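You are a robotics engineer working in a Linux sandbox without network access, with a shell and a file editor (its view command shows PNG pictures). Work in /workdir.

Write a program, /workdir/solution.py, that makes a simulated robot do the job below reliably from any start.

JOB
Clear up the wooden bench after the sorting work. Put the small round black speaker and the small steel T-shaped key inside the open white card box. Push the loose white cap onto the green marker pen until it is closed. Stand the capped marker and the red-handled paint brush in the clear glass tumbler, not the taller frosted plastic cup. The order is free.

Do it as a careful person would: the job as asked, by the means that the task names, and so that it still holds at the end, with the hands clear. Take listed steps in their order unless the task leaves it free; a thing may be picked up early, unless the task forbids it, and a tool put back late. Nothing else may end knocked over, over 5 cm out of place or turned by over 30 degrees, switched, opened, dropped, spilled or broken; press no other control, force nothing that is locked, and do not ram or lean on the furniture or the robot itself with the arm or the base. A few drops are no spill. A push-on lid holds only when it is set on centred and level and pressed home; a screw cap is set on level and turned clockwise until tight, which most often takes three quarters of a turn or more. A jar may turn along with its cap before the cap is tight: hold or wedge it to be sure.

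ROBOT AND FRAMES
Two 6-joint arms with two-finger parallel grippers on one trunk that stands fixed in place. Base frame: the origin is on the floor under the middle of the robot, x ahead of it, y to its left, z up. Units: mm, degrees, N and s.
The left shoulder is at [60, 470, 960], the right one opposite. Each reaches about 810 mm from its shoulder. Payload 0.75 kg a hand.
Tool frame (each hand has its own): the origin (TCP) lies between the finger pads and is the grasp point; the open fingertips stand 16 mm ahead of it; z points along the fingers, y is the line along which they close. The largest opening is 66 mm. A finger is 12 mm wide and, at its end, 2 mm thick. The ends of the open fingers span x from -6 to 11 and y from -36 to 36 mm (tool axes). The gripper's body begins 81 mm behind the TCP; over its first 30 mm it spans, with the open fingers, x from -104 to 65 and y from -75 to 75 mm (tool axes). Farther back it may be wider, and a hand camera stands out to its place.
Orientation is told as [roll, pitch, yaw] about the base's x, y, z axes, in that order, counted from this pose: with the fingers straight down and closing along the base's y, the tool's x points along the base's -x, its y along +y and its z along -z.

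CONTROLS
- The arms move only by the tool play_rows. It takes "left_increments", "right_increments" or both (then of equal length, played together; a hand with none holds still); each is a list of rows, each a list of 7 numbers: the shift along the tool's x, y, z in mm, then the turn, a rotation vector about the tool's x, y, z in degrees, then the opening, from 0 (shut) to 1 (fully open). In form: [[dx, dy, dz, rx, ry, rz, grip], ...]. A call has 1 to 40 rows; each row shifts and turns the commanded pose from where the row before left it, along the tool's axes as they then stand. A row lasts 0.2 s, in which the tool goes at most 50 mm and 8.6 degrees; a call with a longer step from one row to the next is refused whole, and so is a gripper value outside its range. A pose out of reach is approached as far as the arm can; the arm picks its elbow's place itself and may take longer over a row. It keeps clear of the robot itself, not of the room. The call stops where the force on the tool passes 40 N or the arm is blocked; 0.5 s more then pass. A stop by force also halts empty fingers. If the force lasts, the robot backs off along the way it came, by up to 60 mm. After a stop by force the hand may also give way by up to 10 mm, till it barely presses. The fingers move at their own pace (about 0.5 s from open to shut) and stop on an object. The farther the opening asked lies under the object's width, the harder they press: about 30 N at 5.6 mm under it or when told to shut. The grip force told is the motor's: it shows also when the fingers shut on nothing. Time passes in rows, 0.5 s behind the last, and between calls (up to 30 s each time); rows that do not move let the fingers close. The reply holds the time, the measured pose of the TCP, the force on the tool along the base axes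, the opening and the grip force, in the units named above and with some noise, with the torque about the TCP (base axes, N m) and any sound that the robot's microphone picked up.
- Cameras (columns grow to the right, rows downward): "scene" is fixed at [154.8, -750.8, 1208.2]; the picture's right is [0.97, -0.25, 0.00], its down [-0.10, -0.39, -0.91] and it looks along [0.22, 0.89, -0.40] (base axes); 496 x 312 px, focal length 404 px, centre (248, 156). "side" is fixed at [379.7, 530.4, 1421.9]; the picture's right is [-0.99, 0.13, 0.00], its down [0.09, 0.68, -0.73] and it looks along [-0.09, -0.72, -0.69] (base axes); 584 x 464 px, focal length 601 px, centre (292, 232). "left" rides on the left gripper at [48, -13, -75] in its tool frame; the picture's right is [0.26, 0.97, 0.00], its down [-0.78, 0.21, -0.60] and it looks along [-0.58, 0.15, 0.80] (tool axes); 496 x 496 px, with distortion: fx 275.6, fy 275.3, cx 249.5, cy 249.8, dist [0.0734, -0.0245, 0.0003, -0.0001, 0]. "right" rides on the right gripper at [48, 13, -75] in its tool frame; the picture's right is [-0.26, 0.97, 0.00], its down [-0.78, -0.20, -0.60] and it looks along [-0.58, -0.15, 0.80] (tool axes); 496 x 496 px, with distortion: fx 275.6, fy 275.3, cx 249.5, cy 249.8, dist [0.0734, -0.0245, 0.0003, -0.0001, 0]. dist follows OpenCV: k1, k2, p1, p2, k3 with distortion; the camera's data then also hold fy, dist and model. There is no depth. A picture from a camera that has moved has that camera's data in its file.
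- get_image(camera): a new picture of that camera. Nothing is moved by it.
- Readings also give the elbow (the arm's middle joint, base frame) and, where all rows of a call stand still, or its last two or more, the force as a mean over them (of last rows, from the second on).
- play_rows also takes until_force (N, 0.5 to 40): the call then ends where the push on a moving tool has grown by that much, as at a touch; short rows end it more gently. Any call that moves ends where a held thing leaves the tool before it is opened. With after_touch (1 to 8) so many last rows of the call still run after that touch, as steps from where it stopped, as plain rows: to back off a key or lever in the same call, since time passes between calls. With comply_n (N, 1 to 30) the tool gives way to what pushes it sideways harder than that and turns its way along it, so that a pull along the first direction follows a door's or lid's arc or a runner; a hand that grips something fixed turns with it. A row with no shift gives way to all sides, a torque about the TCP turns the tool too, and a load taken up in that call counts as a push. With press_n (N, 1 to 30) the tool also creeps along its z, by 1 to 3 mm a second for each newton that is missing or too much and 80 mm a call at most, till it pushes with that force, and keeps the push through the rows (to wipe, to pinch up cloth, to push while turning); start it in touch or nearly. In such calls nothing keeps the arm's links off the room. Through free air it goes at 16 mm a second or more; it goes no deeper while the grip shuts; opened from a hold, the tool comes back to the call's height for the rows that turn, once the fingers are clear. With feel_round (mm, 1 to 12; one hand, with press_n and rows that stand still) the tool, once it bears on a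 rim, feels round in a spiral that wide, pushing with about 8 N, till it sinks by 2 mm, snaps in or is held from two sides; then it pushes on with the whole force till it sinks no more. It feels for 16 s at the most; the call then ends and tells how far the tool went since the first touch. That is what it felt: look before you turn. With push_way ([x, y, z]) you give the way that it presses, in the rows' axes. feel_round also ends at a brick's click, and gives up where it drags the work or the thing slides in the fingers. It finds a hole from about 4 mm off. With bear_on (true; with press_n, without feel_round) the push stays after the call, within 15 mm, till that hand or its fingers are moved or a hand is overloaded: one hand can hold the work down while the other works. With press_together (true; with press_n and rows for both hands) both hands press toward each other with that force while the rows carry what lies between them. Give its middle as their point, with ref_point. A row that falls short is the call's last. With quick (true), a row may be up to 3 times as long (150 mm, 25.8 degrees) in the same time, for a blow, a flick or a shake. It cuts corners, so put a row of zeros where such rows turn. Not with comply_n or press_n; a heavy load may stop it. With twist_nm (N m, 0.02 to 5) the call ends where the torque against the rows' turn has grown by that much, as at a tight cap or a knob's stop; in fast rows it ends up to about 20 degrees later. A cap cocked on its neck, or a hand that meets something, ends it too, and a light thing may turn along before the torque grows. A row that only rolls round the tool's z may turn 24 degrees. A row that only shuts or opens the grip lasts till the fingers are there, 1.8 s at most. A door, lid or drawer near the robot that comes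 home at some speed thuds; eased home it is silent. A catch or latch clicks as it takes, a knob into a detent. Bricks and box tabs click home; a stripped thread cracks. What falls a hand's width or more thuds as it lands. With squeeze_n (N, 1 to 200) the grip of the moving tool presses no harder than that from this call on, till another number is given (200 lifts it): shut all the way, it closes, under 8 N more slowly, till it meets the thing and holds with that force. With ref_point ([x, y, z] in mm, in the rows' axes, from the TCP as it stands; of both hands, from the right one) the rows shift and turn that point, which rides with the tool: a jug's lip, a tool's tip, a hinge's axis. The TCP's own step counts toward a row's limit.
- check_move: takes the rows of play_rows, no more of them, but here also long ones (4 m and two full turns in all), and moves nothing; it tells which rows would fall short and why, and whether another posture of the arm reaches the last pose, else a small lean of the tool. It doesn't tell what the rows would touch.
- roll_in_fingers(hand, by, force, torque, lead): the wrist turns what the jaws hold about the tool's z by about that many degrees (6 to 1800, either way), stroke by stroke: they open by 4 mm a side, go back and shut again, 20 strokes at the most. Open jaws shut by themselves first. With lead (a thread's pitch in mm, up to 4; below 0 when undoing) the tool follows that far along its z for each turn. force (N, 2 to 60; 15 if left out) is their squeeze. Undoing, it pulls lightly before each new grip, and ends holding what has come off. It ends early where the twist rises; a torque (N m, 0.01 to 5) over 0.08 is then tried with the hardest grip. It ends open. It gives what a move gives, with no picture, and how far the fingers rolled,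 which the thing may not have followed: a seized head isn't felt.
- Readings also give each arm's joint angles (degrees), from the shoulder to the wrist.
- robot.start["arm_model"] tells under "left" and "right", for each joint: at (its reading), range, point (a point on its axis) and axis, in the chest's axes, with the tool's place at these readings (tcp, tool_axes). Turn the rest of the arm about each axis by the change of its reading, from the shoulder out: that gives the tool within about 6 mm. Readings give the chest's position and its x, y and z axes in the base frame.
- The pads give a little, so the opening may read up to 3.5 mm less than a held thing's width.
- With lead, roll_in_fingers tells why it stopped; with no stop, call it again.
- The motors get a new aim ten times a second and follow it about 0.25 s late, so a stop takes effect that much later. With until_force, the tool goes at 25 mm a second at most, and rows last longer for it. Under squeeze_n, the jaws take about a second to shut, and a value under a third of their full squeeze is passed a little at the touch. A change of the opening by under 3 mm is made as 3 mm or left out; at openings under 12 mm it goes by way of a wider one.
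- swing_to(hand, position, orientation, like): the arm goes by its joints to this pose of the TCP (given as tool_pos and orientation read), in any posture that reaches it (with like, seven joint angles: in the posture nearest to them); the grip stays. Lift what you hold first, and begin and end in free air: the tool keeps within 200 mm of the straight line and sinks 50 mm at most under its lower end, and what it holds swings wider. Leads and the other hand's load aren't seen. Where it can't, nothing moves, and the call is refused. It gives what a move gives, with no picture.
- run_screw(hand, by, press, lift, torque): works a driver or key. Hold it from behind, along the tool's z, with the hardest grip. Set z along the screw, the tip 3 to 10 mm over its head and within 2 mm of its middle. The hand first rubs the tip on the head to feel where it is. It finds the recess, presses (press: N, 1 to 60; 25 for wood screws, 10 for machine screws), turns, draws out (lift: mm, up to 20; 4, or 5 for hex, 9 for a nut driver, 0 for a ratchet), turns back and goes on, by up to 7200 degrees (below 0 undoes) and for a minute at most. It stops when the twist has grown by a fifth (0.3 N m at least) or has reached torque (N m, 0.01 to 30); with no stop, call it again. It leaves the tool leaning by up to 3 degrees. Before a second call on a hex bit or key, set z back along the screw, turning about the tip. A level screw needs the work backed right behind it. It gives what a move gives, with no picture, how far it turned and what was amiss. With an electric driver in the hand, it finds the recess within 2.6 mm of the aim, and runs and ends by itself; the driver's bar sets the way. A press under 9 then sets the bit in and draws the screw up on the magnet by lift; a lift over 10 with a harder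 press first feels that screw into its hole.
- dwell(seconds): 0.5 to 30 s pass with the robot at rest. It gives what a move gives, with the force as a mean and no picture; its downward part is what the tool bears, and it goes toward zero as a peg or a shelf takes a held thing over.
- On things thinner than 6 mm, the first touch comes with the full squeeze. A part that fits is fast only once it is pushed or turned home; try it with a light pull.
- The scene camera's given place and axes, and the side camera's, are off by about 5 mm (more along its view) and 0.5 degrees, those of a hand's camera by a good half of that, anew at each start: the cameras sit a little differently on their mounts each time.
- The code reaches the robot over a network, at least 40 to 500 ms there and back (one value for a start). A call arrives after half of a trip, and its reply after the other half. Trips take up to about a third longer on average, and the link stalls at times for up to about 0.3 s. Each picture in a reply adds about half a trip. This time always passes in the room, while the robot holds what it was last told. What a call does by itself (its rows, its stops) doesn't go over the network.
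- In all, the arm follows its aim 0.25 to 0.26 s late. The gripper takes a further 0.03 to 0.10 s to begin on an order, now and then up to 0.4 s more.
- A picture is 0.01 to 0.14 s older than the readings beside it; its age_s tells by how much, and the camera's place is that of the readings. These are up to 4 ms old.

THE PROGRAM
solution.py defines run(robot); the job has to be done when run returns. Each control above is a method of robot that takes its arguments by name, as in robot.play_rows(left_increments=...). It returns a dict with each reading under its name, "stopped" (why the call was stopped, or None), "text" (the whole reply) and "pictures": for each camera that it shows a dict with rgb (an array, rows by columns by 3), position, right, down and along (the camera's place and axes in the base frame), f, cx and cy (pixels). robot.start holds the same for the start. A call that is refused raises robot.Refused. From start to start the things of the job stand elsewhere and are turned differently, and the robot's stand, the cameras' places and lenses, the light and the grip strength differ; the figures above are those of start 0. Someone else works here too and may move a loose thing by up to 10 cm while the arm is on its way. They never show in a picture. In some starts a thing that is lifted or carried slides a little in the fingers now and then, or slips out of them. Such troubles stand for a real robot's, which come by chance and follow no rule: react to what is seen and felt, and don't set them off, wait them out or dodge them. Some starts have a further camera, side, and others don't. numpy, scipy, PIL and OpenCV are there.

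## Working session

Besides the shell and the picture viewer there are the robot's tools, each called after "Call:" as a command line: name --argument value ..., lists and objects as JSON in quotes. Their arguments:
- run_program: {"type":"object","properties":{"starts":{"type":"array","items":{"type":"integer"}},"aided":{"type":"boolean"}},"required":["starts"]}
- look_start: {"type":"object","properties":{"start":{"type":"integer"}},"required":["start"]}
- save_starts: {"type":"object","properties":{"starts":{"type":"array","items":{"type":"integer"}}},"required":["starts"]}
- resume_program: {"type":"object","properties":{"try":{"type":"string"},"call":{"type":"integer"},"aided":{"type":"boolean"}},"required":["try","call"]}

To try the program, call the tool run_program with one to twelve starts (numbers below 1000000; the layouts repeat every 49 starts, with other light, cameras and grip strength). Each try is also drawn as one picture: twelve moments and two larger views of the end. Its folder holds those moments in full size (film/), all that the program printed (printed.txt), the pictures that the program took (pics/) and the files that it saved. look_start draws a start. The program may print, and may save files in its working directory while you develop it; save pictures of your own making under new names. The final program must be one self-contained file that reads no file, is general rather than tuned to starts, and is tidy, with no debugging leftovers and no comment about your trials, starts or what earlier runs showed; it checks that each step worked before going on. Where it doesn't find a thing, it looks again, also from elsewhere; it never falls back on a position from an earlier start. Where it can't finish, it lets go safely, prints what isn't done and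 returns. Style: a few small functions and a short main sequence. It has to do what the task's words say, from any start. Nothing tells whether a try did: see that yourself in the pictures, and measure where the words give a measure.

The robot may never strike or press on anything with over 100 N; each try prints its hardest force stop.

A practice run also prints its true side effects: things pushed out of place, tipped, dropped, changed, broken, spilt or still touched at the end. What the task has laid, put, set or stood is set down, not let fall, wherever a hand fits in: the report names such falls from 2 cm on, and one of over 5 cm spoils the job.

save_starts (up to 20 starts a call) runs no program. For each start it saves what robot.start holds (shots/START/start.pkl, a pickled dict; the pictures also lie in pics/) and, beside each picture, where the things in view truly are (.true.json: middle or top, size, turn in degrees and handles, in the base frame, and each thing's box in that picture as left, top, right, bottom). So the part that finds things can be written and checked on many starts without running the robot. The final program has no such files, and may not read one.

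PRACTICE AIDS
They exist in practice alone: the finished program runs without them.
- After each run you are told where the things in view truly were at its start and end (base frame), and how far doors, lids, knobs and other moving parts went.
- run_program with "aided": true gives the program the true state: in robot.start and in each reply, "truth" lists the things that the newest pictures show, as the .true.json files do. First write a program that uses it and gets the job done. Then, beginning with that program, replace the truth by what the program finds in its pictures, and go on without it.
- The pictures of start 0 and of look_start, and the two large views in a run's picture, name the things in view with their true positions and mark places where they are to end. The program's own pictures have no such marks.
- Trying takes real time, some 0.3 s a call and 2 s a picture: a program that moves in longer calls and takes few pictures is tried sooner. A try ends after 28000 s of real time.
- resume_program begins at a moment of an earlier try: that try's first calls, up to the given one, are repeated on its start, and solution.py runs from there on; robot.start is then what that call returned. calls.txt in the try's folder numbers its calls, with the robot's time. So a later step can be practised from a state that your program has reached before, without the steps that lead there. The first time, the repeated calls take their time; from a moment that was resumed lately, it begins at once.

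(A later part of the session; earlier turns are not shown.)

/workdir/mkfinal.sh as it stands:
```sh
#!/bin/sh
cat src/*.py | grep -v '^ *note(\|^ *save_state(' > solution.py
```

```bash
cd /workdir && cp -r src old/c10/src_a && ./mkfinal.sh && python3 dev/unused.py; awk 'length>118' solution.py; wc -l solution.py; grep -n 'note(\|save_state\|logger\|pickle\|open(' solution.py; sed -n 1,470p solution.py
```

```text
once ['__getitem__']
undefined set()
[(22, 'plan_put'), (24, 'fit'), (24, 'outline'), (25, 'put_cap_on'), (27, 'route'), (28, 'adjust')]
1789 solution.py
"""Clears the bench: key and speaker into the box, cap onto the marker, marker and brush into the tumbler.

The hand cameras survey the bench, which also calibrates the arms. The things are found by fitting their
shapes to the pictures. Each step is checked by sight, grip width or sound, and tried again if it failed.
"""
import contextlib
import itertools

import cv2
import numpy as np
from scipy import ndimage, optimize, sparse
from scipy.spatial import cKDTree
from scipy.spatial.distance import cdist
from scipy.spatial.transform import Rotation

X, Y, Z = np.eye(3)
UPRIGHT = np.eye(4)
RANDOM = np.random.default_rng(0)


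class Trouble(Exception):
    """A step did not work out; cramped is a thing that cannot be taken where it lies."""

    def __init__(self, text, cramped=None):
        super().__init__(text)
        self.cramped = cramped


# ---------------------------------------------------------------- poses (4 x 4, mm, degrees)

def pose(place=(0, 0, 0), axes=np.eye(3)):
    out = UPRIGHT.copy()
    out[:3, :3], out[:3, 3] = axes, place
    return out


def shift(*place):
    return pose(np.ravel(place))


def turn(axis, degrees=1.0):
    return pose(axes=cv2.Rodrigues(np.radians(np.multiply(axis, degrees), dtype=float))[0])


def rotvec(frame):
    return Rotation.from_matrix(frame[:3, :3]).as_rotvec(degrees=True)


def inv(frame):
    return pose(-frame[:3, :3].T @ frame[:3, 3], frame[:3, :3].T)


def apply(frame, points):
    return np.asarray(points, float) @ frame[:3, :3].T + frame[:3, 3]


def unit(vector):
    return vector / (np.linalg.norm(vector, axis=-1, keepdims=True) + 1e-12)


def gap(a, b):
    """Distance and angle between two poses."""
    cosine = np.clip((np.sum(a[:3, :3] * b[:3, :3]) - 1) / 2, -1, 1)
    return np.linalg.norm(a[:3, 3] - b[:3, 3]), np.degrees(np.arccos(cosine))


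def heading_of(frame):
    """Where the frame's z points, as seen from above."""
    return np.degrees(np.arctan2(frame[1, 2], frame[0, 2]))


def twist_of(frame):
    """Where the frame's x points, as seen from above."""
    return np.degrees(np.arctan2(frame[1, 0], frame[0, 0]))


def lean(degrees):
    """A turn by so many degrees about a level axis drawn at random."""
    return turn(turn(Z, RANDOM.uniform(0, 360))[:3, 0], degrees)


# ---------------------------------------------------------------- arm kinematics and shape

UPPER_ARM, FOREARM, WRIST_TO_TCP = np.array([59.55, 0, 300]), 300.0, 199.7
JOINT_LOW = np.array([-120, -98, 36, -150, 15, -165])
JOINT_HIGH = np.array([120, 66, 165, 150, 118, 165])
WELL_BENT = 50  # with a straighter elbow, the joints' friction reads as a large force
JOINT_SPINS = np.array([np.pad(np.cross(np.eye(3), axis), (0, 1)) for axis in (Z, Y, Y, X, Y, X)])
TO_ELBOW, TO_WRIST = shift(UPPER_ARM) @ turn(Y, -90), shift(FOREARM * X)
TO_TOOL = shift(WRIST_TO_TCP * X) @ turn(Y, 90)
FINGERS_DOWN = turn(Y, 180)
FULL_OPENING, FINGERTIPS = 66.0, 16
CAMERA_PLACE = np.array([48, 0, -75])


def links(q):
    """The elbow's, the wrist's and the tool's frame at these joint angles, from the shoulder."""
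    angles = np.radians(q)[:, None, None]
    joints = np.eye(4) + np.sin(angles) * JOINT_SPINS + (1 - np.cos(angles)) * JOINT_SPINS @ JOINT_SPINS
    elbow = joints[0] @ joints[1] @ TO_ELBOW @ joints[2]
    wrist = elbow @ TO_WRIST @ joints[3] @ joints[4]
    return elbow, wrist, wrist @ joints[5] @ TO_TOOL


def joints_for(tool):
    """The elbow-up joint angles that give this tool pose, or None out of reach."""
    wrist = tool[:3, 3] - WRIST_TO_TCP * tool[:3, 2]
    span, upper = np.linalg.norm(wrist), np.linalg.norm(UPPER_ARM)
    if not 50 < span < upper + FOREARM:
        return None
    crank = np.arctan2(UPPER_ARM[0], UPPER_ARM[2])
    lift = np.arccos((upper ** 2 + span ** 2 - FOREARM ** 2) / (2 * upper * span))
    bend = np.arccos((span ** 2 - upper ** 2 - FOREARM ** 2) / (2 * upper * FOREARM))
    q = np.degrees([np.arctan2(wrist[1], wrist[0]),
                    np.arccos(wrist[2] / span) - lift - crank, bend + crank])
    m = (turn(Z, q[0]) @ turn(Y, q[1] + q[2] - 90)).T @ tool @ turn(Y, -90)
    return np.r_[q, np.degrees([np.arctan2(m[1, 0], -m[2, 0]), np.arccos(np.clip(m[0, 0], -1, 1)),
                                np.arctan2(m[0, 1], m[0, 2])])]


def finger_size(z):
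    """A finger's half width and its thickness at that place along the tool."""
    return np.interp(z, [-60, -50, 0, 16], [18, 28, 10, 5.5]), np.interp(z, [-55, -40, -15, 16], [29, 26, 16, 2])


FINGER_BALLS = np.array([[x * (half - thick / 2), y * thick / 2, z, thick / 2]  # x, y, z, radius; shut
                         for z in (14.8, 12, 8, 3, -3, -10, -19, -30, -42, -55, -67)
                         for half, thick in [finger_size(z)] for x in (-1, 0, 1) for y in (-1, 1)])
FINGER_EDGES = np.array([[x * half, y * thick, z] for z in range(16, -60, -2)
                         for half, thick in [finger_size(z)] for x in (-1, 1) for y in (-1, 1)])
PALM_BALLS = np.array([[x, y, -90, 18] for x in (-14, 6) for y in np.linspace(-60, 60, 7)]
                      + [[48, y, -88, 20] for y in (-18, 0, 18)]
                      + [[-80, y, z, 30] for y in (-10, 10) for z in (-108, -130)]
                      + [[0, 0, z, 42] for z in (-125, -160, -200)])
TRUNK_BALLS = np.array([[150, y, 805, 45] for y in range(-600, 601, 40)]
                       + [[60, y, z, 80] for y in (-470, 470) for z in (870, 950)])


def fingers(opening):
    return FINGER_BALLS + np.sign(FINGER_BALLS) * [0, opening / 2, 0, 0]


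def moved(frame, balls):
    return np.column_stack([apply(frame, balls[:, :3]), balls[:, 3]])


def between(balls, others):
    return (cdist(balls[:, :3], others[:, :3]) - balls[:, 3:] - others[:, 3]).min()


# ---------------------------------------------------------------- moving an arm

USUAL_BENCH_HEIGHT = 750


def friction_band(q):
    """How many degrees each joint trails its aim; the shoulder's friction grows with its load."""
    reach = np.linalg.norm(links(q)[1][:2, 3])
    return np.array([0.06, max(0.4, 0.9 + 0.0032 * (reach - 450)), 0.35, 0.06, 0.2, 0.15])


def eased(count):
    return (1 - np.cos(np.pi * np.arange(1, count + 1) / count)) / 2


class Arm:
    """One arm. Its poses are in the bench's frame and have the calibrated errors added.

    errors: the six joints' zeros, the camera's shift and turn, the shoulder's shift and tilt.
    """

    def __init__(self, robot, name):
        self.robot, self.name = robot, name
        self.shoulder = np.add(robot.start["chest position"], robot.start["arm_model"][name]["point"][1])
        self.stand = shift(0, 0, -USUAL_BENCH_HEIGHT)
        self.set_errors(np.zeros(17))
        self.lead = np.zeros(6)
        self.opening = FULL_OPENING
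        self.load = self.other = None
        self.heard, self.failures = "", 0
        self.read(robot.start)

    def base_for(self, errors):
        return self.stand @ shift(self.shoulder + errors[12:15]) @ turn([*errors[15:], 0])

    def set_errors(self, errors):
        self.errors, self.base = errors, self.base_for(errors)

    def read(self, reply):
        spin = Rotation.from_euler("xyz", reply[self.name + "_orientation"], degrees=True)
        q = joints_for(pose(reply[self.name + "_tool_pos"] - self.shoulder, spin.as_matrix()) @ FINGERS_DOWN)
        if q is not None:
            self.read_q = q
        self.width = reply[self.name + "_width"]
        self.heard += str(reply.get("heard", ""))

    @property
    def held_at(self):
        return self.tool @ self.load.hold

    def check_load(self):
        if self.load and self.opening == 0 and self.width < 1.5:
            raise Trouble(f"the {self.unload().name} slipped out of the {self.name} hand")

    def unload(self):
        thing = self.load
        thing.last_pose, self.load = self.held_at, None
        return thing

    @property
    def q(self):
        return self.read_q + self.errors[:6]

    @property
    def tool(self):
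        return self.tool_at(self.q)

    def tool_at(self, q):
        return self.base @ links(q)[2]

    def joints(self, tool):
        return joints_for(inv(self.base) @ tool)

    def solve(self, tool):
        """The joint angles for this tool pose if they are within their ranges, else None."""
        q = self.joints(tool)
        return q if q is not None and (q > JOINT_LOW).all() and (q < JOINT_HIGH).all() else None

    def balls(self, q, opening):
        """Balls that fill the fingers, the palm and the forearm."""
        elbow, wrist, tool = self.base @ links(q)
        forearm = np.linspace([*wrist[:3, 3], 35], [*elbow[:3, 3], 45], 7)
        return np.vstack([moved(tool, fingers(opening)), moved(tool, PALM_BALLS), forearm])

    def load_balls(self, q, radius=0):
        points = apply(self.tool_at(q) @ self.load.hold, self.load.samples) if self.load else np.zeros((0, 3))
        return np.c_[points, np.full(len(points), radius)]

    def upper_balls(self, q):
        return np.linspace([*self.base[:3, 3], 55], [*(self.base @ links(q)[0])[:3, 3], 50], 6)

    def as_obstacle(self):
        """Balls that fill this arm as it stands, and the trunk."""
        return np.vstack([self.balls(self.q, self.width), self.upper_balls(self.q),
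                          moved(self.stand, TRUNK_BALLS)])

    def line(self, start, goal, speed):
        """Joint angles along a straight move at about speed mm a row; None where it is out of reach."""
        length, angle = gap(start, goal)
        spin = rotvec(inv(start) @ goal)
        return [self.joints(shift(s * (goal - start)[:3, 3]) @ start @ turn(spin, s))
                for s in eased(int(1.6 * max(length / speed, angle / 5)) + 1)]

    def arc(self, start, goal):
        """Joint angles along a move by the joints."""
        tools = [links(q)[2] for q in np.linspace(start, goal, 5)]
        length, angle = 4 * np.max([gap(a, b) for a, b in zip(tools, tools[1:])], axis=0)
        return [start + s * (goal - start) for s in eased(int(1.6 * max(length / 32, angle / 6.5)) + 1)]

    def aims_for(self, path):
        """The aims that take the joints along this path, each led by its friction."""
        stops = np.vstack([self.read_q, np.array(path) - self.errors[:6]])
        aims, lead, band = [self.read_q + self.lead], self.lead, friction_band(path[-1])
        for before, after in zip(stops, stops[1:]):
            lead = np.where(np.abs(after - before) > 0.02, np.sign(after - before) * band, lead)
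            aims.append(after + lead)
        return aims + aims[-1:], lead, stops[-2]

    def follow(self, path, other_path=()):
        """Runs along joint angles, the other arm too if it has a path; tells why it stopped."""
        if any(q is None for q in (*path, *other_path)):
            return "out of reach"
        plans = {arm: arm.aims_for(way) for arm, way in ((self, path), (self.other, other_path)) if way}
        stopped = steer({arm: plan[0] for arm, plan in plans.items()})
        for arm, (aims, lead, last_but_one) in plans.items():
            dragged, band = (arm.read_q - last_but_one) * np.sign(lead) > 0.03, friction_band(aims[-1])
            arm.lead = np.where(dragged, lead, np.clip(aims[-1] - arm.read_q, -band, band)) * (not stopped)
        return stopped

    def glide(self, goal, speed):
        """Moves the tool straight to the goal."""
        stopped = self.follow(self.line(self.tool, goal, speed))
        if stopped:
            raise Trouble(f"the {self.name} hand was stopped: {stopped}")

    def settle(self, goal, tolerance=0.7):
        """Takes up what a move has left over."""
        for _ in range(4):
            off, angle = gap(self.tool, goal)
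            if max(off, angle) < tolerance or self.follow([self.joints(goal)]):
                break

    def grip(self, opening):
        self.opening = float(np.clip(opening, 0, FULL_OPENING))
        return steer({self: [self.q] * 6})


def steer(aims):
    """Plays the rows that take each arm's aim through its joint angles; tells why they stopped."""
    rows = {}
    for arm, stops in aims.items():
        tools = [links(q)[2] for q in stops]
        steps = [inv(a) @ b for a, b in zip(tools, tools[1:])]
        grip = min(arm.opening / FULL_OPENING, 1)
        rows[arm.name + "_increments"] = [np.r_[step[:3, 3], rotvec(step), grip].tolist() for step in steps]
    for first in range(0, len(steps), 40):
        try:
            reply = arm.robot.play_rows(**{name: some[first:first + 40] for name, some in rows.items()})
        except arm.robot.Refused as refusal:
            raise Trouble(f"a move was refused: {refusal}") from None
        arm.read(reply)
        arm.other.read(reply)
        arm.check_load()
        arm.other.check_load()
        if reply["stopped"]:
            return reply["stopped"]


# ---------------------------------------------------------------- pictures and self-calibration

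TONE_AXES = np.float32([[1 / 3, 1 / 3, 1 / 3], [1, -1, 0], [0, -1, 1]]).T  # light, red, blue
CALIBRATION_SPREAD = np.array([1, 1, 1, 3, 3, 3, 3, 3, 3, 0.25, 0.25, 0.25, 2, 2, 2, 0.2, 0.2])


class View:
    """A hand camera's picture, placed by its arm's present calibration."""

    def __init__(self, arm, picture):
        self.arm, self.read_q = arm, arm.read_q
        self.rgb = np.ascontiguousarray(picture["rgb"])
        self.tones = cv2.GaussianBlur(np.log(self.rgb + np.float32(12)) @ TONE_AXES, (0, 0), 0.7)
        axes = np.column_stack([picture["right"], picture["down"], picture["along"]])
        read = pose(picture["position"] - arm.shoulder, Rotation.from_matrix(axes).as_matrix())
        self.mount = inv(links(self.read_q)[2]) @ read
        self.focal = np.array([picture["f"], picture.get("fy", picture["f"])])
        self.centre = np.array([picture["cx"], picture["cy"]])
        self.dist = np.array(picture.get("dist", np.zeros(5)), float)
        self.place()
        own = fingers(arm.width + 1)
        own[:, 1] -= 0.06 * np.sign(own[:, 1]) * np.minimum(own[:, 2], 0)
        balls = np.vstack([moved(arm.tool, own), arm.other.as_obstacle()])
        self.balls = moved(inv(self.camera), balls)
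        self.free = self.free_pixels(moved(inv(self.camera), np.vstack([balls, arm.load_balls(arm.q, 6)])))

    def camera_for(self, errors):
        tool = self.arm.base_for(errors) @ links(self.read_q + errors[:6])[2]
        return tool @ shift(errors[6:9]) @ self.mount @ turn(errors[9:12])

    def place(self):
        self.camera = self.camera_for(self.arm.errors)
        self.eye = self.camera[:3, 3]

    def free_pixels(self, balls):
        """A mask of the pixels that show none of these balls."""
        size = self.rgb.shape[1::-1]
        grid = np.stack(np.meshgrid(*(np.arange(0.5, n, 2) for n in size)), -1)
        rays = unit(np.c_[self.undistort(grid), np.ones(grid.size // 2)])
        centres, radii = balls[:, :3], 1.15 * balls[:, 3:] + 1.5
        cones = centres / np.sqrt(np.maximum((centres ** 2).sum(1, keepdims=True) - radii ** 2, 1))
        clear = (np.float32(rays) @ np.float32(cones.T)).max(1) < 1
        return cv2.resize(clear.reshape(grid.shape[:2]).astype(np.uint8), size)

    def shows(self, points):
        """Whether each point is in the picture with nothing of the robot in front of it."""
        local = apply(inv(self.camera), points)
        centres, radii = self.balls[:, :3], self.balls[:, 3]
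        along = unit(local) @ centres.T
        last = np.clip(along, 0, np.linalg.norm(local, axis=1, keepdims=True) - 3)
        hidden = ((centres ** 2).sum(1) - 2 * last * along + last ** 2 < radii ** 2).any(1)
        pixels = self.project(points)
        return ~hidden & ((pixels > 3) & (pixels < np.subtract(self.rgb.shape[1::-1], 4))).all(1)

    def project(self, points):
        """Pixels of these points; far outside the picture for those out of view."""
        local = apply(inv(self.camera), points)
        flat = local[..., :2] / np.maximum(local[..., 2:], 1e-3)
        r2 = np.minimum((flat ** 2).sum(-1, keepdims=True), 2.5)
        pixels = flat * (1 + self.dist[0] * r2 + self.dist[1] * r2 ** 2) * self.focal + self.centre
        return np.clip(pixels, -2000, 2500)

    def sample(self, pixels):
        """The tones at these rows of pixels, and whether each is free."""
        pixels = pixels.astype(np.float32)
        return (cv2.remap(self.tones, pixels, None, cv2.INTER_LINEAR, borderMode=cv2.BORDER_REPLICATE),
                cv2.remap(self.free, pixels, None, cv2.INTER_NEAREST) > 0)

    def undistort(self, pixels):
        flat = (np.reshape(pixels, (-1, 1, 2)) - self.centre) / self.focal
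        return cv2.undistortPoints(flat, np.eye(3), self.dist).reshape(-1, 2)


def features(view):
    grey = cv2.GaussianBlur(cv2.cvtColor(view.rgb, cv2.COLOR_RGB2GRAY), (0, 0), 0.7)
    mask = cv2.erode(view.free, np.ones((9, 9)))
    sift = cv2.SIFT_create(1200, contrastThreshold=0.012, enable_precise_upscale=True)
    points, marks = sift.detectAndCompute(grey, mask)
    if len(points) < 10:
        return np.zeros((2, 2)), np.zeros((2, 128), np.float32)
    return view.undistort([p.pt for p in points]), np.sqrt(marks / marks.sum(1, keepdims=True))


def matches(first, second):
    """Index pairs of the features that two pictures share."""
    apart = 1 - first[1] @ second[1].T
    best, two = apart.argmin(1), np.partition(apart, 1, axis=1)
    mutual = apart.argmin(0)[best] == np.arange(len(best))
    found = np.nonzero(mutual & (two[:, 0] < 0.55 * two[:, 1]))[0]
    if len(found) >= 12:
        _, fits = cv2.findEssentialMat(first[0][found], second[0][best[found]], np.eye(3),
                                       cv2.RANSAC, 0.99, 0.005, 200)
        if fits is not None and fits.sum() >= 12:
            return np.column_stack([found, best[found]])[fits[:, 0] > 0]
    return np.zeros((0, 2), int)


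def sightings(views):
    """For each sighting of a landmark in three or more views: view, landmark, image point."""
    found = [features(view) for view in views]
    first = np.cumsum([0] + [len(f[0]) for f in found])
    pairs = np.vstack([matches(found[i], found[j]) + first[[i, j]]
                       for i, j in itertools.combinations(range(len(views)), 2)])
    graph = sparse.coo_matrix((np.ones(len(pairs)), pairs.T), shape=(first[-1],) * 2)
    mark = sparse.csgraph.connected_components(graph, directed=False)[1]
    seen_in = np.repeat(np.arange(len(views)), np.diff(first))
    distinct = np.bincount(np.unique(np.column_stack([mark, seen_in]), axis=0)[:, 0])
    keep = ((distinct >= 3) & (distinct == np.bincount(mark)))[mark]
    if keep.sum() < 200:
        raise Trouble("the hand cameras see too little to calibrate the arms")
    points = np.vstack([f[0] for f in found])
    return seen_in[keep], np.unique(mark[keep], return_inverse=True)[1], points[keep]


def summed(index, values):
    out = np.zeros((index.max() + 1,) + values.shape[1:])
    np.add.at(out, index, values)
    return out


def triangulate(cameras, mark, flat):
    rays = unit(np.einsum("nij,nj->ni", cameras[:, :3, :3], np.c_[flat, np.ones(len(flat))]))
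    across = 1.001 * np.eye(3) - rays[:, :, None] * rays[:, None]
    aim = across @ (cameras[:, :3, 3] + 400 * rays)[..., None]
    return np.linalg.solve(summed(mark, across), summed(mark, aim))[..., 0]


def camera_motion(view, arms):
    """How the camera shifts and turns (own axes; mm, rad) with each calibration value."""
    out = np.zeros((6, len(arms), len(CALIBRATION_SPREAD)))
    for k, step in enumerate(np.eye(len(CALIBRATION_SPREAD)) * 0.01):
        change = inv(view.camera) @ view.camera_for(view.arm.errors + step)
        spin = (change - change.T)[[2, 0, 1], [1, 2, 0]] / 2
        out[:, arms.index(view.arm), k] = np.r_[change[:3, 3], spin] / 0.01
    return out.reshape(6, -1)


def adjust(arms, views, seen_in, mark, flat, places, tolerance):
    """One robust Gauss-Newton step on the arms' errors and the landmarks; gives the misfits."""
    cameras = np.array([view.camera for view in views])[seen_in]
    local = np.einsum("nji,nj->ni", cameras[:, :3, :3], places[mark] - cameras[:, :3, 3])
    depth, focal = np.maximum(local[:, 2:], 30), views[0].focal[0]
    miss = (local[:, :2] / depth - flat) * focal
    size = np.where(local[:, 2] > 60, np.linalg.norm(miss, axis=1), 1e3)
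    weight = (1 / np.hypot(tolerance, size))[:, None, None]
    by_local = np.concatenate([np.tile(np.eye(2), (len(flat), 1, 1)),
                               -(local[:, :2] / depth)[..., None]], 2) * (focal / depth)[..., None]
    by_local, miss = by_local * weight, miss[..., None] * weight
    by_place = by_local @ cameras[:, :3, :3].transpose(0, 2, 1)
    by_error = np.concatenate([-by_local, np.cross(by_local, local[:, None])], 2)
    by_error = by_error @ np.array([camera_motion(view, arms) for view in views])[seen_in]
    own = np.linalg.inv(summed(mark, by_place.transpose(0, 2, 1) @ by_place) + np.eye(3) / 150 ** 2)
```

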